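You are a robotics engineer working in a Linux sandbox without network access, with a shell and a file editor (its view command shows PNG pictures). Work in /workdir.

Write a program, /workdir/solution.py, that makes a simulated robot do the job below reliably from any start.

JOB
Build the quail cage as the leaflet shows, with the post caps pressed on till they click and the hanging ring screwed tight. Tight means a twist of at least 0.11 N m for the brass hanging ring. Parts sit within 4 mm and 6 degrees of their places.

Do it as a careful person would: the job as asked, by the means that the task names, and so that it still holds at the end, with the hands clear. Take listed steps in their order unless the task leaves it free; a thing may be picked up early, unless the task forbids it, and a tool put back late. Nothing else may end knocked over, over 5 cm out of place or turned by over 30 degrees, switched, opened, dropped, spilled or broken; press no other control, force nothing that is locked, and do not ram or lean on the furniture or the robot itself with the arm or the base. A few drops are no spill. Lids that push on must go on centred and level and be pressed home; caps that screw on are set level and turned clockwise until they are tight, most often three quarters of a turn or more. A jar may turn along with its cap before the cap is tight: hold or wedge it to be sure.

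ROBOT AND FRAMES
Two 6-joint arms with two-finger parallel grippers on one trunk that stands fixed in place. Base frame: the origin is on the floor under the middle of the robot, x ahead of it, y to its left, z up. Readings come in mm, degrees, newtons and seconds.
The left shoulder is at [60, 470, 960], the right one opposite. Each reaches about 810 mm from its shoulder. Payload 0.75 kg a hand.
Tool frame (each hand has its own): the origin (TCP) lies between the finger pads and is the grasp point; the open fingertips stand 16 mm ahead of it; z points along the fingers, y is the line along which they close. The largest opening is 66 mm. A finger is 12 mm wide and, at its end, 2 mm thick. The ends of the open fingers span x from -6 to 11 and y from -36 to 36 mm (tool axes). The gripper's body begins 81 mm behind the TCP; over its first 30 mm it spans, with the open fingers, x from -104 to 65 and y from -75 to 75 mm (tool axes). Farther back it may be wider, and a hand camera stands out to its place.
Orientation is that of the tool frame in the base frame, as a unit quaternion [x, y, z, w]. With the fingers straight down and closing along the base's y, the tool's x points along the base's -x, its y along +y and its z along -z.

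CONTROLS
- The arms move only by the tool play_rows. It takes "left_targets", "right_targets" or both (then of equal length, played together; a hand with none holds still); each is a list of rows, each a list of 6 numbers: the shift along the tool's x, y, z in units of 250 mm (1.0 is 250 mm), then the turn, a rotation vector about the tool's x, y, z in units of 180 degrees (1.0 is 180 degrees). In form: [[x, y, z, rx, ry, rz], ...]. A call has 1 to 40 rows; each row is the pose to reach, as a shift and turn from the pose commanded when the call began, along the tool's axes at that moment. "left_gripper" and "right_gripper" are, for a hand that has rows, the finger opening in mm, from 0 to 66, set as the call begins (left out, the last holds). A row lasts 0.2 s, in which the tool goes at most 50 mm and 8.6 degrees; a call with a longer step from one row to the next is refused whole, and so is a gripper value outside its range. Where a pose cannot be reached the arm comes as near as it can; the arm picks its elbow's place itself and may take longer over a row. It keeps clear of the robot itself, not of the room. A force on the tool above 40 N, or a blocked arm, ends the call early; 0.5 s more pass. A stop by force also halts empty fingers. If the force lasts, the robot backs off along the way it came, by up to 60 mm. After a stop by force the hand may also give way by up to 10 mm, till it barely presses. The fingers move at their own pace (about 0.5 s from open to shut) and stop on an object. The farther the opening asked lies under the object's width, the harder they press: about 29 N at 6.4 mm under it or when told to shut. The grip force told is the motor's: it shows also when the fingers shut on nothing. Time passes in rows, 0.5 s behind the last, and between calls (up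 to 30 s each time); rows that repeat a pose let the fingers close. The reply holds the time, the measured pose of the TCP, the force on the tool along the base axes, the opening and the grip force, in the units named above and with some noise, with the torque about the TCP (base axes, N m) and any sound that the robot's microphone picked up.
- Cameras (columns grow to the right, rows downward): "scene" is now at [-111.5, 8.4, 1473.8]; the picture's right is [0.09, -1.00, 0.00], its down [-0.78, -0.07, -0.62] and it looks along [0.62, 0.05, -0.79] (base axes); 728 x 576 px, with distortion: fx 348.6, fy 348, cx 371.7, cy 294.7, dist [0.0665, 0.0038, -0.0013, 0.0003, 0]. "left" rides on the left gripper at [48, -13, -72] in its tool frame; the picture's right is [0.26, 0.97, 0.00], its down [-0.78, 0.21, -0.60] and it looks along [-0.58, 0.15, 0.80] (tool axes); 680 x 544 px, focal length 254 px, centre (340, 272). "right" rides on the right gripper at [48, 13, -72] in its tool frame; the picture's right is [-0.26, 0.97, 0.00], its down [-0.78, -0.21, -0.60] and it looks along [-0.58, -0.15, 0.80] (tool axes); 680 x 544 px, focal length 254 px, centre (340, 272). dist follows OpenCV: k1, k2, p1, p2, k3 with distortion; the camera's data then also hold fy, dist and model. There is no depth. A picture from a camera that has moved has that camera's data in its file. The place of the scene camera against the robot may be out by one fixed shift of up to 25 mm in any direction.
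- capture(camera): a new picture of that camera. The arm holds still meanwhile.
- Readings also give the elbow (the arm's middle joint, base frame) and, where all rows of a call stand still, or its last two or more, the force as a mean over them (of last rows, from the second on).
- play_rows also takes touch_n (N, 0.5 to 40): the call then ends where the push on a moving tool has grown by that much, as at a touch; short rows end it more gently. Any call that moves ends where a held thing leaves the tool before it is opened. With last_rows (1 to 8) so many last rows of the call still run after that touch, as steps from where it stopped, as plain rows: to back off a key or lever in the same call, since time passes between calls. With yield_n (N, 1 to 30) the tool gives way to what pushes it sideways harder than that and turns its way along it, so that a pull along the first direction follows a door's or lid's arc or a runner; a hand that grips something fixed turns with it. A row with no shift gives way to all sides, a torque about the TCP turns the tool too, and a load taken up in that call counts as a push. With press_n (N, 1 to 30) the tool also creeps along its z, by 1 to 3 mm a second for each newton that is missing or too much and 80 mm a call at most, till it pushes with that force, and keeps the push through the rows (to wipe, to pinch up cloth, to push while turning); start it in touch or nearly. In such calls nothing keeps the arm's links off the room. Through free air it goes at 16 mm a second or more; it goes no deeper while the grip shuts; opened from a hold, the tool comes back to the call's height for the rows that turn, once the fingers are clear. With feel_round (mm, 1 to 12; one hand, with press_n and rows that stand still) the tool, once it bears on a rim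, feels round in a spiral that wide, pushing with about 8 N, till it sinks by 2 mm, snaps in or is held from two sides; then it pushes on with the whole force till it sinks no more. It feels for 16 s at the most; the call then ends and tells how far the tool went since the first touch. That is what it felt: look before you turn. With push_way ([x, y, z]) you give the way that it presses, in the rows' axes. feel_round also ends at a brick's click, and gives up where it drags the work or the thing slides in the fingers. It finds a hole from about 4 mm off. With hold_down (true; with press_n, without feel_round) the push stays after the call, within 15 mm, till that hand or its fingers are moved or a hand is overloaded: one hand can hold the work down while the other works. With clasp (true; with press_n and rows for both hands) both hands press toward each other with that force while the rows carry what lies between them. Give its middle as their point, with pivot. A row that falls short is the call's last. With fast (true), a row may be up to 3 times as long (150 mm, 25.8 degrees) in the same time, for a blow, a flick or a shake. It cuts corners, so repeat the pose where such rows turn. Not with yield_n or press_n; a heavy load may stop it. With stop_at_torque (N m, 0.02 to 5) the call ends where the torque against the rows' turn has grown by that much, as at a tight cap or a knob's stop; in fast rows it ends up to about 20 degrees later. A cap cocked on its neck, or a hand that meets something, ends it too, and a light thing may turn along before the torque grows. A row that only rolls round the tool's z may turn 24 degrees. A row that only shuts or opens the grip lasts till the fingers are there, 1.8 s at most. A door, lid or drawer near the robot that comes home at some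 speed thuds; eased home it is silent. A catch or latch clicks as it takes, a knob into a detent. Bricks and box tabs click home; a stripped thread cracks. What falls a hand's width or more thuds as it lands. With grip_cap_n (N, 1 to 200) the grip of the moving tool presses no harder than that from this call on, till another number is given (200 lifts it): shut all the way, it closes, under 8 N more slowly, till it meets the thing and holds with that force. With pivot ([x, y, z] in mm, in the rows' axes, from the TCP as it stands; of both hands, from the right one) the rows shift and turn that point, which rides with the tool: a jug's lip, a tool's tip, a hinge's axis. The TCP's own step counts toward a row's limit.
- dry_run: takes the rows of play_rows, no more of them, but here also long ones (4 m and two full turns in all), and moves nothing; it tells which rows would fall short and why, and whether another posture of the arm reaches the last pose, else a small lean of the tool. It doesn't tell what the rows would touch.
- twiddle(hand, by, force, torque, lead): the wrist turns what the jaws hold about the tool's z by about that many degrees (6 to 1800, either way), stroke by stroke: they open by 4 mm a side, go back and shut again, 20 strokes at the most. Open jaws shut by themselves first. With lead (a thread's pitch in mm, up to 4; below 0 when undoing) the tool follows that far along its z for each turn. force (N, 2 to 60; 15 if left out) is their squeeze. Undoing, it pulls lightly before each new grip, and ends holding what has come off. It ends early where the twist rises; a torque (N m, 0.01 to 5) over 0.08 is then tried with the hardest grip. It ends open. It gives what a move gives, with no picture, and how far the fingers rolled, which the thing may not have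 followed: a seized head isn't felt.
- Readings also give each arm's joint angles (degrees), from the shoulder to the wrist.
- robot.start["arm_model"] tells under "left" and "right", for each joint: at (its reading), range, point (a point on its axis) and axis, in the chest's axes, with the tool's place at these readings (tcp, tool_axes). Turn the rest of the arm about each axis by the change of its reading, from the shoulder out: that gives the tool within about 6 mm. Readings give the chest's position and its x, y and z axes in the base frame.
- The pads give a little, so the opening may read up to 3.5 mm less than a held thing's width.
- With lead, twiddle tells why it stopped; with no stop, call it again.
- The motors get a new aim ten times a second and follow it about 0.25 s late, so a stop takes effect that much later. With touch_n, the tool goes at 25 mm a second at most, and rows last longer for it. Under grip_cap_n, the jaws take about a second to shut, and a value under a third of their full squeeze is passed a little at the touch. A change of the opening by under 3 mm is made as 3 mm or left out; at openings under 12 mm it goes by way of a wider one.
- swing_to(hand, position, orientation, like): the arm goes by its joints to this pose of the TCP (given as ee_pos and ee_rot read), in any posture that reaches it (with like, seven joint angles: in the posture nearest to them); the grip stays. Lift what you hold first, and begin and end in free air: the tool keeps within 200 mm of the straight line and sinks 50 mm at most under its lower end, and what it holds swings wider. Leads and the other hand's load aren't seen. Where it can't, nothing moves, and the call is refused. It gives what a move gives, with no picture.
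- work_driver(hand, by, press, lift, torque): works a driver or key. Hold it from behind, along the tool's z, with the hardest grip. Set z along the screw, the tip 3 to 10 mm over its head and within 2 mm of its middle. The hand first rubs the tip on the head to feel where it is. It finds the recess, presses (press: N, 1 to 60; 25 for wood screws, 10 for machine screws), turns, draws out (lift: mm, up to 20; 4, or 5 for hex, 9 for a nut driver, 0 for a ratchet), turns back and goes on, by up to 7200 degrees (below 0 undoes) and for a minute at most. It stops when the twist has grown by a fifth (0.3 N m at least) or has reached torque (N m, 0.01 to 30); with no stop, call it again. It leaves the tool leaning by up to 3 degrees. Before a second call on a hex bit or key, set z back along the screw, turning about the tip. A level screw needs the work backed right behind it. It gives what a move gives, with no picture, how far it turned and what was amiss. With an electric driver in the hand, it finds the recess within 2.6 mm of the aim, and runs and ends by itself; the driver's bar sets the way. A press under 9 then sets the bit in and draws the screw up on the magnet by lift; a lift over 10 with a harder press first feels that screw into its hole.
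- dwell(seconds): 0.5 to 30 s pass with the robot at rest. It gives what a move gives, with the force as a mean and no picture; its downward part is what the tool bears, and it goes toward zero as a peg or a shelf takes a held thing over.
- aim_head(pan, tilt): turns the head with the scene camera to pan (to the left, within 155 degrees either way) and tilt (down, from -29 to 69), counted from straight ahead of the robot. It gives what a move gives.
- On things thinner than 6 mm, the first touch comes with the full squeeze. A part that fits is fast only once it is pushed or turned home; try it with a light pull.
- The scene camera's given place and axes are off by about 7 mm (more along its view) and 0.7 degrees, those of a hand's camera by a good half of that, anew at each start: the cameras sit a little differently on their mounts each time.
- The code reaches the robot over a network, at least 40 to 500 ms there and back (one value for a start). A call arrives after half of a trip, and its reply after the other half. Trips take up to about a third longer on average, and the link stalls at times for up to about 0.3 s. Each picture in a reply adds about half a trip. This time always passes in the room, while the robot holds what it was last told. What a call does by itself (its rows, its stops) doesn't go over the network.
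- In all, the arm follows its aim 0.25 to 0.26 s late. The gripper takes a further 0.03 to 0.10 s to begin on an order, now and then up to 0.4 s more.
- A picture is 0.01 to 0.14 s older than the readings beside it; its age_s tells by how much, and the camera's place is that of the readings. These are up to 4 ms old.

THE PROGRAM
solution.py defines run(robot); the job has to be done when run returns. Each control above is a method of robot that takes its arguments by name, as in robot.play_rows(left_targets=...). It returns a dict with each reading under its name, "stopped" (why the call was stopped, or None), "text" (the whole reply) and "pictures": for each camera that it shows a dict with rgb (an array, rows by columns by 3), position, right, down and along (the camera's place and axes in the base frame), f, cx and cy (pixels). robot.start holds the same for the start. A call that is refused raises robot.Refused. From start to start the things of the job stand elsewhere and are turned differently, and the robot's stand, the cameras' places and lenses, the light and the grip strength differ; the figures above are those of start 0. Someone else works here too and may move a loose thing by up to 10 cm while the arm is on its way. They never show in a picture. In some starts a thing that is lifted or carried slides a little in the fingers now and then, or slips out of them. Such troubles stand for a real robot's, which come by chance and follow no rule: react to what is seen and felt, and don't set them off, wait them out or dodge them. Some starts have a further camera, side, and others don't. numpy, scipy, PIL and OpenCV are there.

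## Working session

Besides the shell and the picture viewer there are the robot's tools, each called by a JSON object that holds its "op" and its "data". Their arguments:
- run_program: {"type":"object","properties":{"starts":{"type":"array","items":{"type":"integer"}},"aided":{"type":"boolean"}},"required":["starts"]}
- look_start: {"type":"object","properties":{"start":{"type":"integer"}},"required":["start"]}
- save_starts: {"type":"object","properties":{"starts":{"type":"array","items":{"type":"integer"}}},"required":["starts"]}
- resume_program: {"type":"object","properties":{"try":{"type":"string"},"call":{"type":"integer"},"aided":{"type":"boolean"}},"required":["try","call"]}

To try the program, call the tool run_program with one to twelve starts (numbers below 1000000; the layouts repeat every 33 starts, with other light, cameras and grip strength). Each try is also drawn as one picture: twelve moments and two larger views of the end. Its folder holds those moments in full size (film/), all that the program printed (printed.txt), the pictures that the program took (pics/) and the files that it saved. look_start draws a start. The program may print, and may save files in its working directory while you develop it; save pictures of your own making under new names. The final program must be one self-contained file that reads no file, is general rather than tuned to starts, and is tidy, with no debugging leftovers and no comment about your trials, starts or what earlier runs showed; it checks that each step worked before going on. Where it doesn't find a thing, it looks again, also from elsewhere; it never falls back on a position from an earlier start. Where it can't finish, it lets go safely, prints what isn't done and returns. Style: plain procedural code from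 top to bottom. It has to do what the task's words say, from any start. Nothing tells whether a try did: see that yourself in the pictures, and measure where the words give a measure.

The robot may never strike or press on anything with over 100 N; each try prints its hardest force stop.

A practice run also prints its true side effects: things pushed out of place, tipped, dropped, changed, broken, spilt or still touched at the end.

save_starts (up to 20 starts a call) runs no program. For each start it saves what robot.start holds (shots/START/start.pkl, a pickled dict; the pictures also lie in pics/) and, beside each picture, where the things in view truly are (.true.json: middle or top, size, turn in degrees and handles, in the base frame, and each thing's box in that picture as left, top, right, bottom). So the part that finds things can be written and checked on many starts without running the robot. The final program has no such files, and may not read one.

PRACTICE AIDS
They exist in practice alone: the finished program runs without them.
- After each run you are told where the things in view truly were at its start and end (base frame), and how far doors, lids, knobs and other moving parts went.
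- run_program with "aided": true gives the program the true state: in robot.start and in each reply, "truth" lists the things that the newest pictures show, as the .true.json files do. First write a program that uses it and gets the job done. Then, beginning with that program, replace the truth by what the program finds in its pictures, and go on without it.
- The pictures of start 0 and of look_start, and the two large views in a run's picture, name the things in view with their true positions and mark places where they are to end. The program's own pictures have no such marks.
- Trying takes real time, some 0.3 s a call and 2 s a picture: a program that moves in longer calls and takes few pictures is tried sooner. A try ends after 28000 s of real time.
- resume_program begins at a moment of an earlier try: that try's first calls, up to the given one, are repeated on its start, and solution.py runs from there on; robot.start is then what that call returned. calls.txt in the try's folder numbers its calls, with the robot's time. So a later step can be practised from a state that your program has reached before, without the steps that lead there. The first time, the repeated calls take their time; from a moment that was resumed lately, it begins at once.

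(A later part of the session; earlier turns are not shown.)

```bash
cd /workdir; cat src/b_parts.py src/c_see.py
```

```text
# ---------------------------------------------------------------- shapes of the parts

TABLE = 733.0
COLOURS = dict(table=(120, 130, 145), walnut=(108, 75, 58), ebony=(64, 46, 37), beech=(165, 138, 102),
               rack=(125, 104, 78), brass=(160, 122, 42), red=(145, 52, 55), teal=(48, 108, 120),
               crimson=(120, 52, 68), yellow=(175, 152, 62), blue=(100, 120, 195), white=(190, 197, 208),
               sand=(185, 165, 135), grit=(138, 140, 148), seed=(140, 108, 45),
               hole=(45, 32, 25), paper=(175, 180, 190), metal=(55, 57, 68))
FLOOR, WELL_DEPTH = 30.0, 12.0
WELLS = {"dish": (0.0, 34.0, 28.6), "blue": (36.0, -40.0, 21.6), "yellow": (-36.0, -40.0, 21.6)}  # x, y, radius
CUP_RADIUS = {"dish": 28.0, "blue": 21.0, "yellow": 21.0}
CORNER, TENON, POST_TOP, PEG_TOP = 85.0, 14.0, 140.0, 163.0  # a post's heights count from the top of its tenon
PANEL_HEIGHT = {"wall": 139.0, "gate": 46.0, "door": 92.0}
ROOF_PLATE, KNOB_TOP, STUD_TOP = 8.0, 72.0, 84.0
CAP_OUTLINE = [(9.7, 0), (9.7, 13), (10.8, 16.5), (9.3, 22), (0.8, 31.5)]  # radius, height
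BARREL, EYE_MIDDLE, EYE, WIRE = (11.8, 14.5), 31.3, 14.0, 2.6
QUARTERS = [np.array([x, y, 0.0]) for x, y in ((1, 1), (-1, 1), (-1, -1), (1, -1))]
POSTS, CAPS = [f"post {k}" for k in range(4)], [f"cap {k}" for k in range(4)]
PANELS = ["gate", "door", "wall 0", "wall 1", "wall 2"]
SMALL = [*WELLS, "ring", *CAPS]
PARTS = ["floor", "roof", *POSTS, *PANELS, *SMALL]
POST_SLOTS = [flat(395 + 65 * k, -180, 20) for k in range(4)]  # on the racks, whose frame lies on the table
PANEL_SLOTS = [flat(360 + 60 * k, 260, 6, 90) for k in range(5)]


def edge_rows(points, along, out, one, two, colour, beyond=None):
    """Edge samples: place, direction, way out, the two faces' normals, colour inside, colour outside or 0."""
    columns = (points, along, out, one, two, COLOURS[colour], COLOURS[beyond] if beyond else (0, 0, 0))
    return np.hstack([np.broadcast_to(np.asarray(c, float), np.shape(points)) for c in columns])


def spaced(length, step):
    count = max(2, int(length / step))
    return ((np.arange(count) + 0.5) / count - 0.5) * (length - min(2.0, 0.2 * length))


def box_edges(middle, size, colour, step=6.0):
    rows, axes = [], np.eye(3)
    for k in range(3):
        for a, b, _ in QUARTERS:
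            one, two = a * axes[k - 1], b * axes[k - 2]
            points = middle + (one + two) * size / 2 + spaced(size[k], step)[:, None] * axes[k]
            rows.append(edge_rows(points, axes[k], one + two, one, two, colour))
    return np.vstack(rows)


def spokes(count, phase=0.0):
    a = (np.arange(count) + phase) * 2 * np.pi / count
    return np.stack([np.cos(a), np.sin(a), 0 * a], 1)


def circle_edges(middle, radius, colour, beyond, count=24):
    out = spokes(count)
    return edge_rows(middle + radius * out, cross(UP, out), out, UP, -UP, colour, beyond)


def lathe_edges(outline, colour, step=2.5):
    """Edges of a turned body whose outline is given as (radius, height) from the bottom up."""
    outline = np.array([(0, outline[0][1]), *outline, (0, outline[-1][1])], float)
    slopes = unit(np.diff(outline, axis=0))
    rows, out = [], spokes(48)
    for k in range(1, len(outline) - 1):
        rim = spokes(int(np.clip(3 * outline[k, 0], 6, 48)))
        one, two = (dz * rim - dr * UP for dr, dz in slopes[k - 1:k + 1])
        rows.append(edge_rows(outline[k, 0] * rim + outline[k, 1] * UP, cross(UP, rim), one + two, one, two, colour))
    for k in range(1, len(outline) - 2):
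        dr, dz = slopes[k]
        one, two = (dz * spokes(48, phase) - dr * UP for phase in (-0.5, 0.5))
        for t in spaced(norm(outline[k + 1] - outline[k]), step):
            r, z = (outline[k] + outline[k + 1]) / 2 + t * slopes[k]
            rows.append(edge_rows(r * out + z * UP, dr * out + dz * UP, one + two, one, two, colour))
    return np.vstack(rows)


def eye_edges():
    rows, across = [], np.array([0.0, 1.0, 0.0])
    for out in spokes(28)[:, [0, 2, 1]]:
        if out[2] > -0.8:
            normal, one, two = (spokes(16, phase)[:, :2] @ [out, across] for phase in (0, -0.5, 0.5))
            rows.append(edge_rows(EYE_MIDDLE * UP + EYE * out + WIRE * normal, cross(out, across), normal, one, two,
                                  "brass"))
    return np.vstack(rows)


def shape(boxes=(), lathes=(), marks=(), plain=(), drums=(), bars=()):
    """A shape from boxes (middle, size, colour), turned bodies (outline, colour) and further edges. Of plain
    boxes and drums no edges are looked for, and bars are boxes that can be seen through. The shape's solids are
    rows of middle, half size, roundness, opacity and colour; its hull is a cloud of points on its outside."""
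    solids = [[*m, *np.divide(s, 2), 0, opaque, *COLOURS[c]]
              for some, opaque in ((boxes, 1), (plain, 1), (bars, 0)) for m, s, c in some]
    for outline, colour in [*lathes, *drums]:
        radius, low, high = max(r for r, _ in outline), outline[0][1], outline[-1][1]
        solids.append([0, 0, (low + high) / 2, radius, radius, (high - low) / 2, 1, 1, *COLOURS[colour]])
    rows = [box_edges(np.array(m, float), np.array(s, float), c) for m, s, c in boxes]
    rows += [lathe_edges(*body) for body in lathes] + list(marks)
    unseen = [box_edges(np.array(m, float), np.array(s, float), c) for m, s, c in plain]
    hull = np.vstack(rows + unseen + [lathe_edges(*body) for body in drums])[:, :3]
    return SimpleNamespace(solids=np.array(solids), edges=np.vstack(rows + [np.zeros((0, 21))]), hull=hull)


def make_shapes():
    shapes = {}
    marks = [circle_edges([x, y, 0], r, "hole", "walnut") for x, y, r in WELLS.values()]
    for corner in QUARTERS:
        for out in spokes(4):
            points = CORNER * corner + 7.1 * out + spaced(12, 3.5)[:, None] * cross(UP, out)
            marks.append(edge_rows(points, cross(UP, out), out, UP, -UP, "hole", "walnut"))
    shapes["floor"] = shape([((0, 0, -FLOOR / 2), (210, 210, FLOOR), "walnut")], marks=marks)
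    for name, colour, filling in (("dish", "white", "sand"), ("blue", "blue", "grit"), ("yellow", "yellow", "seed")):
        r = CUP_RADIUS[name]
        rim = [circle_edges(32 * UP, r - 0.4, colour, None, 48), circle_edges(32 * UP, r - 3, filling, colour, 36)]
        shapes[name] = shape(drums=[([(r, 0), (r, 31.5)], colour)], marks=rim)
    shapes["post"] = shape([((0, 0, POST_TOP / 2), (22, 22, POST_TOP), "ebony")],
                           [([(4.8, POST_TOP), (4.8, PEG_TOP - 3.5), (2.5, PEG_TOP)], "beech")],
                           plain=[((0, 0, -TENON / 2), (13, 13, TENON), "beech")])
    for name, colour in (("wall", "beech"), ("gate", "red"), ("door", "teal")):
        h = PANEL_HEIGHT[name]
        shapes[name] = shape([((0, 0, z), (156, 6, 12), colour) for z in (6, h - 6)]
                             + [((x, 0, h / 2), (12, 6, h - 24), colour) for x in (-72, 72)],
                             bars=[((0, 0, h / 2), (132, 3, h - 24), "beech")])
    shapes["roof"] = shape([((0, 0, ROOF_PLATE / 2), (200, 200, ROOF_PLATE), "walnut")],
                           [([(12.5, 48), (12.5, KNOB_TOP)], "walnut"), ([(2.7, KNOB_TOP), (2.7, STUD_TOP)], "brass")],
                           [circle_edges(CORNER * c + ROOF_PLATE * UP, 5.5, "hole", "walnut", 12) for c in QUARTERS],
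                           drums=[([(r, ROOF_PLATE), (r, z)], "crimson") for r, z in ((67, 22), (54, 36), (36, 47))])
    shapes["cap"] = shape(lathes=[(CAP_OUTLINE, "brass")])
    shapes["ring"] = shape(lathes=[([(BARREL[0], 0), BARREL], "brass")], marks=[eye_edges()],
                           bars=[((0, 0, EYE_MIDDLE), (2 * (EYE + WIRE), 2 * WIRE, 2 * (EYE + WIRE)), "brass")])
    blocks = [((slot[0, 3] + x, 260 + y, 20), (6, 18, 28), "rack") for slot in PANEL_SLOTS for x in (-7, 7)
              for y in (-70, 70)]
    shapes["racks"] = shape([((492.5, -180, 10), (255, 40, 20), "rack")]
                            + [((480, 260 + y, 3), (300, 18, 6), "rack") for y in (-70, 70)], plain=blocks)
    shapes["leaflet"] = shape(plain=[((10, 0, 142), (20, 430, 284), "paper")])
    shapes["trunk"] = shape(plain=[((0, 0, 790), (370, 1200, 100), "metal")]
                            + [((40, y, 870), (200, 170, 140), "metal") for y in (-470, 470)])
    return shapes


# ---------------------------------------------------------------- the filter

JOINT_OFFSET = np.array([0.8, 0.8, 0.8, 2.2, 2.2, 2.0])  # standard deviations before anything is seen
JOINT_FLEX = np.array([0.0, 0.1, 0.2, 0.5, 0.5, 0.0])  # degrees for each N m
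JOINT_PLAY = np.array([0.09, 0.13, 0.15, 0.3, 0.3, 0.3])  # what changes from one posture to the next


def new_block(spread):
    """Appends unknowns with these standard deviations to the filter and returns their slice."""
    block = slice(len(W.x), len(W.x) + len(spread))
    W.x = np.r_[W.x, np.zeros(len(spread))]
    W.P = np.pad(W.P, (0, len(spread)))
    W.P[block, block] = np.diag(np.square(spread))
    return block


def kind(name):
    return name.split()[0]


def known(name):
    return name in W.bodies and W.bodies[name].present


def put(name, parent, local, spread):
    """Notes that a body lies at this pose on its parent: a body, a hand or None, the room."""
    if name not in W.bodies:
        W.bodies[name] = SimpleNamespace(block=new_block(spread))
    body = W.bodies[name]
    body.parent, body.local, body.present = parent, local, kind(name) in W.shapes
    W.x[body.block] = W.P[body.block, :] = W.P[:, body.block] = 0
    loosen(name, spread)


def loosen(name, spread):
    block = W.bodies[name].block
    W.P[block, block] += np.diag(np.square(spread))


def joint_error(hand, q):
    arm = W.arm[hand]
    return W.x[arm.offset] + W.x[arm.flex] * weight_on(hand, q) + W.x[arm.play]


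def angles(hand):
    """The true joint angles, as far as they are known."""
    return W.arm[hand].q + joint_error(hand, W.arm[hand].q)


def locate(name):
    """True pose of a body, hand or camera, and its twist for a unit change of each unknown."""
    J = np.zeros((6, len(W.x)))
    if name is None:
        return np.eye(4), J
    if name in HANDS:
        arm = W.arm[name]
        tool, points, axes = links(name, angles(name))
        J[:, arm.offset] = J[:, arm.play] = twists(points, axes)
        J[:, arm.flex] = J[:, arm.offset] * weight_on(name, arm.q)
        return tool, J
    body, M = W.bodies[name], where(name)
    parent, J = locate(body.parent)
    J[:, body.block] = np.hstack([np.vstack([parent[:3, :3], np.zeros((3, 3))]), twists(M[:3, 3], parent[:3, :3].T)])
    return M, J


def where(name):
    if name is None:
        return np.eye(4)
    if name in HANDS:
        return forward(name, angles(name))
    body = W.bodies[name]
    change = W.x[body.block]
    return where(body.parent) @ pose(body.local[:3, 3] + change[:3], turn(change[3:]) @ body.local[:3, :3])


def note_joints(hand, q):
    """Takes in new joint angles; the farther the arm went, the less is known of its play."""
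    arm = W.arm[hand]
    kept = np.exp(-np.abs(q - arm.q).sum() / 60)
    W.x[arm.play] *= kept
    W.P[arm.play, :] *= kept
    W.P[:, arm.play] *= kept
    W.P[arm.play, arm.play] += np.diag(JOINT_PLAY ** 2 * (1 - kept ** 2))
    arm.q = q


# ---------------------------------------------------------------- pictures and rays

FINGER_HULLS = ([(-1, 0, 16), (6.4, 0, 16), (8.7, 2, 16), (-3, 2, 16), (-27, 7, -56), (-16, 32, -56),
                 (21, 32, -50), (30, 6, -50)],
                [(x, y, z) for y in (4, 38) for x, z in ((26, -36), (35, -42), (35, -54), (27, -75), (-27, -75),
                                                         (-27, -50))])
FINGER_EDGES = (((6.4, 0.03, 16), (-1, 0.03, 16), (0, -1, 1)), ((-1, 0.03, 16), (-17.6, 4.66, -30), (-1, -1, 0)),
                ((8.66, 2.04, 16), (13.9, 13.53, -10), (1, 1, 0)))  # from, to, way out; y counts from the pad


def camera_pose(data):
    u, _, vt = np.linalg.svd(np.array([data["right"], data["down"], data["along"]]).T)
    return pose(data["position"], u @ vt)


def project(pic, C, points):
    local = (points - C[:3, 3]) @ C[:3, :3]
    return local[..., :2] / np.maximum(local[..., 2:], 1.0) * pic.f + pic.centre


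def back_project(pic, C, pixels, height):
    rays = np.c_[(np.reshape(pixels, (-1, 2)) - pic.centre) / pic.f, np.ones(np.size(pixels) // 2)] @ C[:3, :3].T
    return C[:3, 3] + rays * (height - C[2, 3]) / np.minimum(rays[:, 2:], -1e-3)


def lens_of(camera, data):
    """A picture without its pixels."""
    return SimpleNamespace(camera=camera, eye=camera + " eye", f=data["f"], size=np.array(data["rgb"].shape[1::-1]),
                           centre=np.array([data["cx"], data["cy"]]) - 0.5, hidden=None, slopes={})


def finger_mask(pic):
    mask = np.zeros(pic.size[::-1], np.uint8)
    if pic.camera in HANDS:
        mount, half = inv(where(pic.camera)) @ where(pic.eye), W.arm[pic.camera].opening / 2
        for hull in FINGER_HULLS:
            for side in (-1, 1):
                u = project(pic, mount, (np.array(hull) + [0, half, 0]) * [1, side, 1])
                cv2.fillConvexPoly(mask, cv2.convexHull(np.clip(u, -4000, 4000).astype(np.int32)), 1)
    return cv2.dilate(mask, np.ones((7, 7), np.uint8)) > 0


def develop(camera, data):
    """Makes a picture free of distortion and colour cast, with the table as the reference colour."""
    pic = lens_of(camera, data)
    rgb = np.ascontiguousarray(data["rgb"])
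    if "dist" in data:
        K = np.array([[pic.f, 0, pic.centre[0]], [0, data.get("fy", pic.f), pic.centre[1]], [0, 0, 1]])
        ideal = K.copy()
        ideal[1, 1] = pic.f
        maps = cv2.initUndistortRectifyMap(K, np.array(data["dist"]), None, ideal, tuple(pic.size), cv2.CV_32FC1)
        rgb = cv2.remap(rgb, *maps, cv2.INTER_CUBIC, borderMode=cv2.BORDER_REPLICATE)
    pic.hidden = finger_mask(pic)
    grid = np.stack(np.meshgrid(*(np.arange(4, n, 10) for n in pic.size)), -1).reshape(-1, 2)
    C = where(pic.eye)
    spots = back_project(pic, C, grid, TABLE)
    on_table = (spots[:, 0] > 270) & (spots[:, 0] < 700) & (np.abs(spots[:, 1] - 50) < 520)
    on_table &= ~pic.hidden[grid[:, 1], grid[:, 0]]
    grid, spots = grid[on_table], spots[on_table]
    grid = grid[np.isinf(first_hits(C[:3, 3], spots, solids(), arm_balls_seen(camera))[0])]
    if len(grid) > 60:
        W.gain[camera] = COLOURS["table"] / np.maximum(np.median(rgb[grid[:, 1], grid[:, 0]], axis=0), 10)
    pic.rgb = rgb.astype(np.float32) * W.gain[camera].astype(np.float32)
    return pic


def solids(without="", moved=None):
    """The solids in the room but for a body and what rides on it; moved gives other poses for some bodies."""
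    rows, axes, owners = [], [], []
    for name, body in W.bodies.items():
        if body.present and without not in family_line(name):
            M, own = (moved[name] if name in (moved or ()) else where(name)), W.shapes[kind(name)].solids
            rows.append(np.c_[carry(M, own[:, :3]), own[:, 3:]])
            axes.append(np.broadcast_to(M[:3, :3], (len(own), 3, 3)))
            owners += [name] * len(own)
    rows = np.vstack(rows)
    return SimpleNamespace(middle=rows[:, :3], axes=np.vstack(axes), half=rows[:, 3:6], round=rows[:, 6] > 0,
                           opaque=rows[:, 7] > 0, colour=rows[:, 8:], owner=np.array(owners))


def first_hits(eye, points, world, balls, skip=None):
    """Distance along each ray from the eye through a point to the first solid, and that solid's colour.
    The arms' balls are black. The round solids of the body skip are passed through."""
    rays = unit(points - eye)
    reach, colour = np.full(len(rays), np.inf), np.tile(np.array(COLOURS["table"], float), (len(rays), 1))
    towards = world.middle - eye
    miss = (towards ** 2).sum(1) - np.maximum(rays @ towards.T, 0) ** 2
    ray, k = np.nonzero((miss < (world.half ** 2).sum(1)) & world.opaque & ~(world.round & (world.owner == skip)))
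    start = -np.einsum("ki,kij->kj", towards[k], world.axes[k])
    way = np.einsum("ki,kij->kj", rays[ray], world.axes[k]) + 1e-9
    ends = np.stack([(-world.half[k] - start) / way, (world.half[k] - start) / way])
    enter, leave = ends.min(0), ends.max(0)
    a, b = (way[:, :2] ** 2).sum(1), (way * start)[:, :2].sum(1)
    root = np.sqrt(np.maximum(b * b - a * ((start[:, :2] ** 2).sum(1) - world.half[k, 0] ** 2), 0))
    enter = np.maximum(enter.max(1), np.where(world.round[k], (-b - root) / a, 0))
    leave = np.minimum(leave.min(1), np.where(world.round[k], (-b + root) / a, np.inf))
    order = np.nonzero(enter < leave)[0]
    order = order[np.argsort(-enter[order])]
    reach[ray[order]], colour[ray[order]] = enter[order], world.colour[k[order]]
    if len(balls):
        towards = balls[:, :3] - eye
        along = rays @ towards.T
        nearest = np.where((along > 0) & ((towards ** 2).sum(1) - along ** 2 < balls[:, 3] ** 2), along, np.inf).min(1)
        colour[nearest < reach] = 0
        reach = np.minimum(reach, nearest)
    return reach, colour


def inside(pic, u, border=4):
    ok = (u > border).all(-1) & (u < pic.size - 1 - border).all(-1)
    if pic.hidden is not None:
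        k = np.clip(u, 0, pic.size - 1).astype(int)
        ok &= ~pic.hidden[k[..., 1], k[..., 0]]
    return ok


def edge_view(pic, C, points, along, out):
    """Pixels of edge samples, their outward normals in the picture, and how they move with the points."""
    u = project(pic, C, points)
    local = (points - C[:3, 3]) @ C[:3, :3]
    depth = np.maximum(local[:, 2], 1.0)[:, None, None]
    slope = pic.f / depth * (C[:3, :2].T - local[:, :2, None] / depth * C[:3, 2])
    normal = unit(np.einsum("nij,nj->ni", slope, along))[:, ::-1] * [1, -1]
    normal *= np.where(np.einsum("ni,nij,nj->n", normal, slope, out) < 0, -1, 1)[:, None]
    motion = np.concatenate([slope, cross(points[:, None], slope)], axis=2)
    return SimpleNamespace(points=points, u=u, normal=normal, motion=motion,
                           row=np.einsum("ni,nij->nj", normal, motion))


def visible_edges(pic, C, name, M, world, balls):
    """Those edges of a body at the pose M that should show in the picture, with their colour contrast."""
    edges, eye = W.shapes[kind(name)].edges, C[:3, 3]
    sight = carry(inv(M), eye) - edges[:, :3]
    edges = edges[(sight * edges[:, 9:12]).sum(1) * (sight * edges[:, 12:15]).sum(1) < 0]
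    points = carry(M, edges[:, :3])
    keep = inside(pic, project(pic, C, points)) & ((points - eye) @ C[:3, 2] > 25)
    edges, points = edges[keep], points[keep]
    along, out = edges[:, 3:6] @ M[:3, :3].T, edges[:, 6:9] @ M[:3, :3].T
    distance, sight = norm(points - eye, axis=1), unit(points - eye)
    aside = unit(cross(along, sight))
    aside *= np.sign((aside * out).sum(1))[:, None]
    painted = edges[:, 18:].any(1)
    nudge = np.where(painted, 0, 1.5 * distance / pic.f)[:, None] * aside
    reach, beyond = first_hits(eye, points + nudge, world, balls, name)
    beyond[painted] = edges[painted, 18:]
    step, shade = beyond - edges[:, 15:18], unit(beyond + edges[:, 15:18])
    weights = step - 0.7 * (step * shade).sum(1)[:, None] * shade
    contrast = (unit(weights) * step).sum(1)
    keep = (reach > distance - 1.5) & beyond.any(1) & (contrast > 12) & (norm(cross(along, sight), axis=1) > 0.15)
    keep &= ~painted | (-sight @ M[:3, 2] > 0.25)
    view = edge_view(pic, C, points[keep], along[keep], out[keep])
    view.weights, view.contrast = unit(weights[keep]), contrast[keep]
    return view


def finger_edges(pic):
    tool, half, rows = where(pic.camera), W.arm[pic.camera].opening / 2, []
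    for start, end, out in np.array(FINGER_EDGES):
        for side in (-1, 1):
            points = start + np.linspace(0.2, 0.8, 10)[:, None] * (end - start) + [0, half, 0]
            rows.append(np.hstack([points, np.tile(np.r_[unit(end - start), out], (10, 1))]) * np.tile([1, side, 1], 3))
    rows = np.vstack(rows)
    view = edge_view(pic, where(pic.eye), carry(tool, rows[:, :3]), rows[:, 3:6] @ tool[:3, :3].T,
                     rows[:, 6:] @ tool[:3, :3].T)
    view.weights, view.contrast = np.full((len(rows), 3), 3 ** -0.5), np.full(len(rows), 150.0)
    return view


# ---------------------------------------------------------------- fitting edges

def edge_scores(pic, view, u, blur):
    """How well (0 to 1) the picture shows the view's edges if they lie at the pixels u[guess, sample]."""
    if blur not in pic.slopes:
        soft = cv2.GaussianBlur(pic.rgb, (0, 0), blur) * (2.5 * np.hypot(blur, 1))
        pic.slopes[blur] = np.concatenate(np.gradient(soft, axis=(1, 0)), axis=2).reshape(-1, 6)
    k = np.clip(np.rint(u), 0, pic.size - 1).astype(np.int32)
    wanted = (view.normal[:, :, None] * (view.weights / view.contrast[:, None])[:, None]).reshape(-1, 6)
    strength = np.einsum("gnk,nk->gn", pic.slopes[blur][k[..., 1] * pic.size[0] + k[..., 0]], wanted.astype(np.float32))
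    return np.clip(strength * 1.6, -0.2, 1)


def thinned(view, count):
    keep = np.unique(np.linspace(0, len(view.u) - 1, count).astype(int))
    return SimpleNamespace(**{key: value[keep] for key, value in vars(view).items()})


def joint_view(pic, C, names):
    """The visible edges of several bodies, as one view."""
    world, balls = solids(), arm_balls_seen(pic.camera)
    views = [vars(visible_edges(pic, C, name, where(name), world, balls)) for name in names]
    return SimpleNamespace(**{key: np.concatenate([view[key] for view in views]) for key in views[0]})


def search(pic, view, J, least_sway=1.2):
    """Draws changes of the unknowns from their spread and narrows them down to the one that fits best."""
    view = thinned(view, 120)
    values, vectors = np.linalg.eigh(J @ W.P @ J.T)
    keep = values > 1e-12
    root = vectors[:, keep] * np.sqrt(values[keep])
    motion = view.motion @ root
    sway = np.sqrt((motion ** 2).sum((1, 2)).mean())
    if sway < least_sway:
        return np.zeros(len(W.x))
    guesses = W.dice.normal(size=(int(np.clip(12 * sway ** 2, 150, 2500)), keep.sum())) * 1.3
    guesses[0] = 0
    jitter = np.linalg.cholesky(inv(np.einsum("nik,nil->kl", motion, motion) / len(motion) + 4 * np.eye(keep.sum())))
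    for blur in [b for b in (4, 4, 2, 2, 1, 1) if b <= max(min(sway / 2, norm(view.u.std(0)) / 5), 1)]:
        u = view.u + (guesses @ motion.reshape(-1, keep.sum()).T).reshape(len(guesses), -1, 2)
        merit = edge_scores(pic, view, u, blur).mean(1) - 0.006 * (guesses ** 2).sum(1)
        best = guesses[np.argsort(-merit)[:12]]
        steps = 0.7 * blur * W.dice.normal(size=(360, keep.sum())) @ jitter.T
        guesses = np.vstack([guesses[:1], best, np.repeat(best, 30, 0) + steps])
    return W.P @ J.T @ (vectors[:, keep] / np.sqrt(values[keep])) @ best[0]


def edge_offsets(pic, view, window):
    """For each sample, how far out along its normal the edge lies (pixels), and how clearly it shows."""
    s = np.arange(-5, 5.01, 0.5)
    tangent = view.normal[:, ::-1] * [1, -1]
    grid = (view.u[:, None, None] + s[:, None, None] * view.normal[:, None, None]
            + np.array([-1, 0, 1])[:, None] * tangent[:, None, None]).astype(np.float32).reshape(len(view.u), -1, 2)
    colours = cv2.remap(pic.rgb, grid, None, cv2.INTER_CUBIC, borderMode=cv2.BORDER_REPLICATE)
    level = np.einsum("nsk,nk->ns", colours.reshape(len(view.u), len(s), 3, 3).mean(2), view.weights)
    rise, s = level[:, 4:] - level[:, :-4], s[3:-3]
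    before, here, after = rise[:, :-2], rise[:, 1:-1], rise[:, 2:]
    peak = np.where((here >= before) & (here > after), np.minimum(here / view.contrast[:, None], 0.8), 0)
    at = np.arange(len(peak)), (peak * np.exp(-0.5 * (s / window) ** 2)).argmax(1)
    offset = s[at[1]] + 0.25 * (before - after)[at] / np.minimum((before - 2 * here + after)[at], -1e-6)
    clear = np.where((peak[at] > 0.12) & (here[at] > 4), np.minimum(peak[at] / 0.35, 1), 0)
    return np.where(clear > 0, offset, 0), clear


def information(view, weight):
    """Weighted normal equations of a twist. Neighbouring samples err alike, so many count little more than
    some, and the whole outline may be too wide or too narrow."""
    weight = weight / 0.35 ** 2 / (1 + weight.sum() / 40)
    rows = view.row - weight @ view.row / (weight.sum() + 0.25 ** -2)
    return (rows * weight[:, None]).T


def fit(pic, name, least=0.45):
    """Fits a body (or the fingers, for a hand's name) to a picture. Returns the share of its edges that were
    found, or None if too little of it is in view. Below the share least, nothing is changed."""
    prior, balls, share = W.x.copy(), arm_balls_seen(pic.camera), None
    for window in (0, 2.5, 1.5, 1.0):
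        (C, JC), (M, JM) = locate(pic.eye), locate(name)
        J = JM - JC
        view = finger_edges(pic) if name in HANDS else visible_edges(pic, C, name, M, solids(), balls)
        if len(view.u) < 12:
            W.x = prior
            return share and 0.0
        if not window:
            W.x = prior + search(pic, view, J)
            share = 1.0
            continue
        offset, clear = edge_offsets(pic, view, window)
        PJ, done, twist = W.P @ J.T, J @ (W.x - prior), np.zeros(6)
        for _ in range(4):
            miss = offset - view.row @ twist
            gather = information(view, clear / (1 + (miss / (0.6 * window)) ** 2) ** 2)
            H = gather @ view.row
            damp = inv(np.eye(6) + H @ J @ PJ)
            pull = damp @ (gather @ offset + H @ done)
            twist = J @ PJ @ pull - done
        W.x = prior + PJ @ pull
        share = np.mean((clear > 0) & (np.abs(offset - view.row @ twist) < 1.0))
    if share < least or pull @ J @ PJ @ pull > 40:
        W.x = prior
        return min(share, least - 0.01)
    W.P -= PJ @ damp @ H @ PJ.T
    W.P = (W.P + W.P.T) / 2
    return share


def family_line(name):
    """The body and all that it rides on."""
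    return [name] + (family_line(W.bodies[name].parent) if name in W.bodies else [])


# ---------------------------------------------------------------- the arms as balls

HAND_BALLS = np.array([(x, y, -98, 19) for x in (-14, 16) for y in (-58, -29, 0, 29, 58)]
                      + [(48, 0, -97, 18), (-48, 0, -104, 24), (-80, 0, -108, 27), (-55, 0, -140, 30),
                         (0, 0, -130, 33), (0, 0, -165, 33), (0, 0, -200, 38)], float)
FINGER_BALLS = np.array([(0.5, 1.4, 14.4, 1.6), (5, 1.4, 14.4, 1.6), (-1, 3, 9, 3), (6.5, 3, 9, 3), (-2, 5, 2, 4.5),
                         (7.5, 5, 2, 4.5), (-3, 8, -7, 6), (8.5, 8, -7, 6), (-5, 12, -19, 9), (10.5, 12, -19, 9),
                         (-7, 17, -35, 13), (13, 17, -35, 13), (-10, 21, -55, 17), (17, 21, -52, 17),
                         (-8, 22, -74, 18), (12, 22, -74, 18)], float)


def hand_balls(hand, opening):
    """Balls (middle, radius) that cover the hand, in the tool's frame."""
    finger = FINGER_BALLS + [0, opening / 2, 0, 0]
    return np.vstack([finger, finger * [1, -1, 1, 1], HAND_BALLS, [*W.bodies[hand + " eye"].local[:3, 3], 15]])


def arm_balls(hand, q, on_tool):
    tool, points, _ = links(hand, q)
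    share = np.linspace(0, 1, 8)[:, None]
    tube = np.vstack([points[1] + share[4:] * (points[2] - points[1]), points[2] + share[1:] * (points[3] - points[2])])
    return np.vstack([np.c_[carry(tool, on_tool[:, :3]), on_tool[:, 3]], np.c_[tube, np.full(len(tube), 42.0)]])


def arm_balls_seen(camera):
    return np.vstack([arm_balls(h, angles(h), hand_balls(h, W.arm[h].opening)) for h in HANDS if h != camera])
```

```bash
cd /workdir; cat src/d_move.py src/e_look.py
```

```text
# ---------------------------------------------------------------- driving the joints

LAG = np.array([[0.15, 0.5, 0.72, 0.15, 0.3, 0.1], [-0.15, -0.1, -0.25, -0.15, -0.2, -0.1]])  # going down, going up
LAG_LOAD = np.array([[0, 0.3, 0, 1.0, 1.2, 0], [0, 0.07, 0, 1.0, 1.2, 0]])  # more degrees for each N m
STILL = np.array([0.025, 0.04, 0.04, 0.1, 0.1, 0.15])  # smaller turns of a joint are not tried
EVERY = np.arange(6)


class Trouble(Exception):
    """A step did not work."""


def joints_read(hand, reply):
    """The joint angles of a reply, sharpened by the finer reading of the tool's place."""
    q = np.delete(np.array(reply[hand + "_joint angles"], float), 2)
    tool, points, axes = links(hand, q)
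    J = speeds(twists(points, axes), tool[:3, 3])
    return q + J.T @ np.linalg.solve(J @ J.T + 4 * np.eye(3), reply[hand + "_ee_pos"] - tool[:3, 3])


def order(control, **arguments):
    """Calls a control of the robot and takes in the readings."""
    try:
        W.reply = getattr(W.robot, control)(**arguments)
    except W.robot.Refused as refusal:
        raise Trouble(f"{control} was refused: {refusal}") from refusal
    for hand in HANDS:
        note_joints(hand, joints_read(hand, W.reply))
        W.arm[hand].opening = W.reply[hand + "_opening"]
    return W.reply


def reach(hand, M):
    """Joint angles for a tool pose, or None if there are none within the limits."""
    q = backward(hand, M)
    return q if q is not None and (q > JOINT_LOW).all() and (q < JOINT_HIGH).all() else None


def lag(hand, q, way):
    """By how much the joints come to rest beside their aim when they last went this way (0 down, 1 up)."""
    arm = W.arm[hand]
    return (arm.lag + arm.local_lag * fading(q, arm.q) + LAG_LOAD * weight_on(hand, q))[way, EVERY]


def fading(q, before):
    return np.exp(-np.abs(q - before).sum() / 40)


def effort(hand, path):
    """For each leg of a joint path, the share of a row's longest step that it takes."""
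    tools = np.array([forward(hand, q) for q in path])
    shift = norm(np.diff(tools[:, :3, 3], axis=0), axis=1)
    swing = np.degrees(norm(np.diff(tools[:, :3, :3], axis=0), axis=(1, 2)) / 2 ** 0.5)
    return np.max([shift / 48, swing / 8.3, np.abs(np.diff(path, axis=0)).max(1) / 12], axis=0)


def play(hand, aims, opening=None, **options):
    """Plays joint aims as rows. Returns False if the robot stopped before their end."""
    arm, tools = W.arm[hand], []
    for last, aim, share in zip([arm.aim, *aims], aims, effort(hand, [arm.aim, *aims])):
        count = int(share) + 1
        tools += [last + (aim - last) * k / count for k in range(1, count + 1)]
    if opening is not None:
        options[hand + "_gripper"] = float(opening)
    for start in range(0, len(tools), 20):
        steps = [inv(forward(hand, arm.aim)) @ forward(hand, q) for q in tools[start:start + 20]]
        rows = [[*map(float, M[:3, 3] / 250), *map(float, turn_of(M[:3, :3]) / 180)] for M in steps]
        reply = order("play_rows", **{hand + "_targets": rows}, **options)
        arm.aim = tools[start + len(steps) - 1]
        if reply["stopped"]:
            arm.aim, arm.anchored = arm.q.copy(), False
            return False
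    return True


def drive(hand, path, pace=0.85, opening=None, free=True):
    """Follows a path of true joint angles, aiming ahead by the lag. In free air the lag is learnt."""
    arm, path = W.arm[hand], np.array([angles(hand), *path])
    along = np.r_[0, np.cumsum(effort(hand, path) + 1e-9)]
    count = int(along[-1] / pace + min(2.0, 4 * along[-1])) + 1
    tempo = np.minimum(np.minimum(np.arange(1, count + 1), np.arange(count, 0, -1)), 3)
    marks = along[-1] * np.cumsum(tempo) / tempo.sum()
    before, last, aim, way, aims = arm.q, arm.q, arm.aim, arm.way, []
    for q in np.array([np.interp(marks, along, column) for column in path.T]).T:
        wanted = q - joint_error(hand, q)
        moving = np.abs(wanted - last) > STILL
        way, last = np.where(moving, wanted > last, way), np.where(moving, wanted, last)
        aim = np.where(moving, wanted - lag(hand, wanted, way), aim)
        aims.append(aim)
    arm.way = way
    if not play(hand, aims + [aim], opening):
        raise Trouble(f"the {hand} arm was stopped: {W.reply['stopped']}")
    arm.local_lag *= fading(arm.q, before)
    if free:
        surprise = np.where(last != before, np.clip(arm.q - arm.aim - lag(hand, arm.q, way), -0.5, 0.5), 0)
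        arm.lag[way, EVERY] += 0.15 * surprise
        arm.local_lag[way, EVERY] += 0.5 * surprise
        arm.lag, arm.local_lag = np.clip(arm.lag, LAG - 0.8, LAG + 0.8), np.clip(arm.local_lag, -0.7, 0.7)


def anchor(hand):
    """Makes the robot's aim known again; rows count from it."""
    arm = W.arm[hand]
    tool = forward(hand, arm.q)
    angle = np.radians(turn_of(tool[:3, :3]))
    quaternion = [*(np.sin(norm(angle) / 2) * unit(angle)), np.cos(norm(angle) / 2)]
    arm.aim, arm.anchored = arm.q.copy(), True
    order("swing_to", hand=hand, position=tool[:3, 3].tolist(), orientation=list(map(float, quaternion)),
          like=np.insert(arm.q, 2, 0).tolist())


def set_fingers(hand, opening):
    if not play(hand, [W.arm[hand].aim] * 2, opening):
        raise Trouble(f"the {hand} fingers were stopped: {W.reply['stopped']}")


def line(hand, start, end):
    """Joint angles along a straight way of the tool, or None if it leaves the arm's reach."""
    count = int(norm((end - start)[:3, 3]) / 12 + norm(turn_of(end[:3, :3] @ start[:3, :3].T)) / 5) + 1
    path = [backward(hand, between(start, end, k / count)) for k in range(1, count + 1)]
    if any(q is None or (q < JOINT_LOW - 6).any() or (q > JOINT_HIGH + 4).any() for q in path):
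        return None
    return path


def slide(hand, end, pace=0.3, opening=None, free=True):
    path = line(hand, where(hand), end)
    if path is None:
        raise Trouble(f"the {hand} arm does not reach far enough")
    drive(hand, path, pace, opening, free)


def settle(hand, end, points, tolerance, tries=5):
    """Moves the tool to a pose until the points that it carries (tool frame) are level with their places."""
    for _ in range(tries):
        miss = carry(where(hand), points) - carry(end, points)
        if norm(miss * [1, 1, 0.4], axis=1).max() < tolerance:
            return
        slide(hand, end)


# ---------------------------------------------------------------- keeping clear

def gaps(world, balls):
    """Gap between each ball and the nearest solid or the table."""
    offset = balls[:, None, :3] - world.middle
    ball, k = np.nonzero(norm(offset, axis=2) < norm(world.half, axis=1) + balls[:, 3:] + 25)
    local = np.einsum("ni,nij->nj", offset[ball, k], world.axes[k])
    beyond, round_ = np.abs(local) - world.half[k], world.round[k]
    beyond[round_, 0], beyond[round_, 1] = norm(local[round_, :2], axis=1) - world.half[k[round_], 0], -1e3
    least = balls[:, 2] - TABLE
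    np.minimum.at(least, ball, norm(np.maximum(beyond, 0), axis=1) + np.minimum(beyond.max(1), 0))
    return least - balls[:, 3]


def ball_gap(some, others):
    return (norm(some[:, None, :3] - others[:, :3], axis=2) - some[:, 3:] - others[:, 3]).min()


def tool_balls(hand, opening=None, loaded=True):
    """Balls round the hand and what it holds, in the tool's frame."""
    arm = W.arm[hand]
    balls = hand_balls(hand, arm.opening if opening is None else opening)
    if arm.held and loaded:
        points = W.shapes[kind(arm.held)].hull
        points = points[np.unique(np.round(points / 18), axis=0, return_index=True)[1]]
        balls = np.vstack([balls, np.c_[carry(inv(where(hand)) @ where(arm.held), points), np.full(len(points), 3)]])
    return balls


def room(hand, q, on_tool, world, other=None):
    """The arm's least gap to the things and to the other arm's balls. Big balls need more room than small ones."""
    balls = arm_balls(hand, q, on_tool)
    balls[:, 3] *= 1.12
    gap = min(gaps(world, balls).min(), 25.0)
    return gap if other is None else min(gap, ball_gap(balls, other) - 12)


def other_balls(hand):
    other = OTHER[hand]
    return arm_balls(other, angles(other), tool_balls(other))


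def strain(q):
    """Grows as the joints near their limits."""
    return np.square(np.maximum(1 - np.minimum(q - JOINT_LOW, JOINT_HIGH - q) / [20, 20, 30, 60, 30, 45], 0)).sum()


def sweep(hand, corners, upright):
    """A dense joint path through these postures. The tool's axis upright (tool frame) keeps pointing up."""
    path = []
    for a, b in zip(corners, corners[1:]):
        count = int((np.abs(b - a) / [2, 2, 2, 5, 5, 7]).max()) + 1
        for k in range(1, count + 1):
            q = a + (b - a) * k / count
            if upright is not None and k < count:
                tool = forward(hand, q)
                lean = cross(tool[:3, :3] @ upright, UP)
                R = turn(np.degrees(np.arcsin(min(norm(lean), 1))) * unit(lean)) @ tool[:3, :3]
                q = reach(hand, pose(tool[:3, 3] + WRIST * (R[:, 2] - tool[:3, 2]), R))
                if q is None or np.abs(q - (path or [a])[-1]).max() > 25:
                    return None
            path.append(q)
    return path


def detours(hand, q, upright):
    """Postures near q, from which the hand has more room: raised and drawn towards the shoulder."""
    tool = forward(hand, q)
    inward = unit((SHOULDER[hand] - tool[:3, 3]) * [1, 1, 0])
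    found = [reach(hand, pose(up * UP + back * inward) @ tool)
             for up, back in ((50, 0), (50, 40), (110, 0), (110, 50), (180, 40), (180, 110), (260, 130), (20, 100))]
    if upright is None:
        found += [q - [0, rise, 0, 0, 0, 0] for rise in (10, 22, 35) if q[1] - rise > JOINT_LOW[1]]
    return [p for p in found if p is not None]


def route(hand, goal, opening=None):
    """A clear joint path to the goal, or None."""
    arm, start = W.arm[hand], angles(hand)
    world, other = solids(without=hand), other_balls(hand)
    on_tool = tool_balls(hand, max(arm.opening, opening or 0))
    upright = where(hand)[2, :3] if arm.held and kind(arm.held) not in ("cap", "ring") else None
    ends = [(forward(hand, q)[:3, 3], min(room(hand, q, on_tool, world, other), 16) - 1) for q in (start, goal)]
    known = {}

    def clear(a, b):
        key = a.tobytes() + b.tobytes()
        if key not in known:
            path = sweep(hand, [a, b], upright)
            for k in W.dice.permutation(len(path or ())):
                place = forward(hand, path[k])[:3, 3]
                needed = min([15] + [gap + 0.15 * norm(place - end) for end, gap in ends])
                if room(hand, path[k], on_tool, world, other) < needed:
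                    path = None
                    break
            known[key] = path
        return known[key]

    ways = [[a, b] for a in [start] + detours(hand, start, upright) for b in [goal] + detours(hand, goal, upright)]
    ways.sort(key=lambda way: effort(hand, [start, *way, goal]).sum())
    for way in ways + [[a, (a + b) / 2 + W.dice.normal(size=6) * [20, 15, 15, 25, 20, 25] - [0, 15, 0, 0, 0, 0], b]
                       for a, b in ways]:
        corners = [start, *way, goal]
        if all((q > JOINT_LOW - 6).all() and (q < JOINT_HIGH + 4).all() for q in way) and all(
                clear(a, b) for a, b in zip(corners, corners[1:])):
            return [q for a, b in zip(corners, corners[1:]) for q in clear(a, b)]
    return None


def park(hand):
    """Takes an empty hand out of the way, high up on its own side."""
    goal = reach(hand, pose([330, -SENSE[hand] * 470, 1080], pointing(0, 15)))
    path = route(hand, goal)
    if path is None:
        raise Trouble(f"the {hand} arm finds no way back")
    drive(hand, path)


def travel(hand, goal, opening=None):
    """Takes the arm to a posture along a clear way, sending the other arm off if it must."""
    path = route(hand, goal, opening)
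    if path is None and not W.arm[OTHER[hand]].held:
        park(OTHER[hand])
        path = route(hand, goal, opening)
    if path is None:
        raise Trouble(f"the {hand} arm finds no clear way")
    drive(hand, path, 0.55 if W.arm[hand].held else 0.85, opening)
    if not W.arm[hand].anchored and not W.arm[hand].held:
        anchor(hand)


# ---------------------------------------------------------------- looking

def capture(camera):
    data = W.robot.capture(camera=camera)["pictures"][camera]
    if camera in HANDS:
        q = backward(camera, camera_pose(data) @ inv(W.arm[camera].mount))
        if q is not None and np.abs(q - W.arm[camera].q).max() < 3:
            note_joints(camera, q)
    return data


def look(cameras, names):
    """Takes pictures and fits the racks and these bodies. Returns each body's best share of edges found, or None
    where it was not in view."""
    W.pics = [develop(camera, data) for camera, data in [(camera, capture(camera)) for camera in cameras]]
    for pic in W.pics:
        still = [name for name in ["racks"] + names if pic.camera not in family_line(name)]
        view = joint_view(pic, where(pic.eye), still)
        if len(view.u) > 40:
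            W.x += search(pic, view, locate("racks")[1] - locate(pic.eye)[1], 5.0)
    return refit(["racks"] + names)


def refit(names):
    shares = dict.fromkeys(names)
    for pic in W.pics:
        for name in shares:
            share = fit(pic, name)
            if share is not None:
                shares[name] = max(share, shares[name] or 0)
    return shares


def found(share, least=0.45):
    return share is not None and share >= least


def unsure(hand):
    """How far (mm) the tool may be from where it is thought to be among the things."""
    J = speeds(locate(hand)[1] - locate("racks")[1], where(hand)[:3, 3])
    return np.trace(J @ W.P @ J.T) ** 0.5


def camera_at(hand, place, target, row, roll):
    """The tool pose that has the camera at this place, seeing the target in this row of its picture."""
    lens, mount = W.arm[hand].lens, W.arm[hand].mount
    ray = unit(mount[:3, :3] @ [0, (row - lens.centre[1]) / lens.f, 1])
    sight = unit(target - place)
    frames = [np.c_[a, unit(cross(a, b)), cross(a, unit(cross(a, b)))]
              for a, b in ((sight, (SHOULDER[hand] - target) * [1, 1, 0] - 300 * UP), (ray, np.array([1.0, 0, 0])))]
    R = frames[0] @ turn([roll, 0, 0]) @ frames[1].T
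    return pose(place - R @ mount[:3, 3], R)


def viewpoints(hand, target, world, other, distances=(150, 330), rises=(10, 75), count=28):
    """Postures, clear of everything, from which the hand's camera sees the target."""
    home, postures = np.degrees(np.arctan2(*(SHOULDER[hand] - target)[1::-1])), []
    on_tool = tool_balls(hand, 66) + [0, 0, 0, 1.5 * unsure(hand)]
    for _ in range(400 + 30 * count):
        azimuth, rise = home + W.dice.uniform(-110, 110), W.dice.uniform(*rises)
        place = target + W.dice.uniform(*distances) * turn([0, 0, azimuth]) @ turn([0, -rise, 0])[:, 0]
        q = reach(hand, camera_at(hand, place, target, W.dice.uniform(110, 240), W.dice.uniform(-180, 180)))
        if q is not None and strain(q) < 1.0 and room(hand, q, on_tool, world, other) > 20:
            postures.append(q)
            if len(postures) == count:
                break
    return postures


def doubt(hand, q, name, M, points, world, balls):
    """How unsure (mm) these points of a body at the pose M would be after a picture from the posture q."""
    arm = W.arm[hand]
    view = visible_edges(arm.lens, forward(hand, q) @ arm.mount, name, M, world, balls)
    prior = np.hstack([np.vstack([2.5 * np.eye(3), np.zeros((3, 3))]), 2.0 * twists(M[:3, 3], np.eye(3))])
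    H = information(view, np.minimum(view.contrast / 40, 1)) @ view.row if len(view.u) >= 16 else np.zeros((6, 6))
    spread = inv(inv(prior @ prior.T) + H)
    levers = [speeds(np.eye(6), point) * [[1], [1], [0.5]] for point in points]
    return np.mean([np.trace(S @ spread @ S.T) for S in levers]) ** 0.5


def watch(hand, subjects, busy, moved=None):
    """Takes a free hand to where its camera best shows the subjects, given as name: points in the room. busy holds
    the balls of the other arm in each posture that it will take, first the one in which it is watched."""
    world, taken = solids(moved=moved), np.vstack(busy)
    poses = {name: moved[name] if name in (moved or ()) else where(name) for name in subjects}
    now = angles(hand)
    postures = viewpoints(hand, np.vstack(list(subjects.values())).mean(0), world, taken)
    if W.arm[hand].opening > 60 and room(hand, now, tool_balls(hand), world, taken) > 14:
        postures.append(now)

    def cost(q):
        doubts = [doubt(hand, q, name, poses[name], points, world, busy[0]) for name, points in subjects.items()]
        return np.mean(doubts) + 0.0004 * np.abs(q - now).sum() + 0.1 * strain(q) + 0.08 * (q is not now)

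    for q in sorted(postures, key=cost)[:6]:
        if q is now:
            return
        path = route(hand, q, 66)
        if path is not None:
            return drive(hand, path, opening=66)
    park(hand)
```

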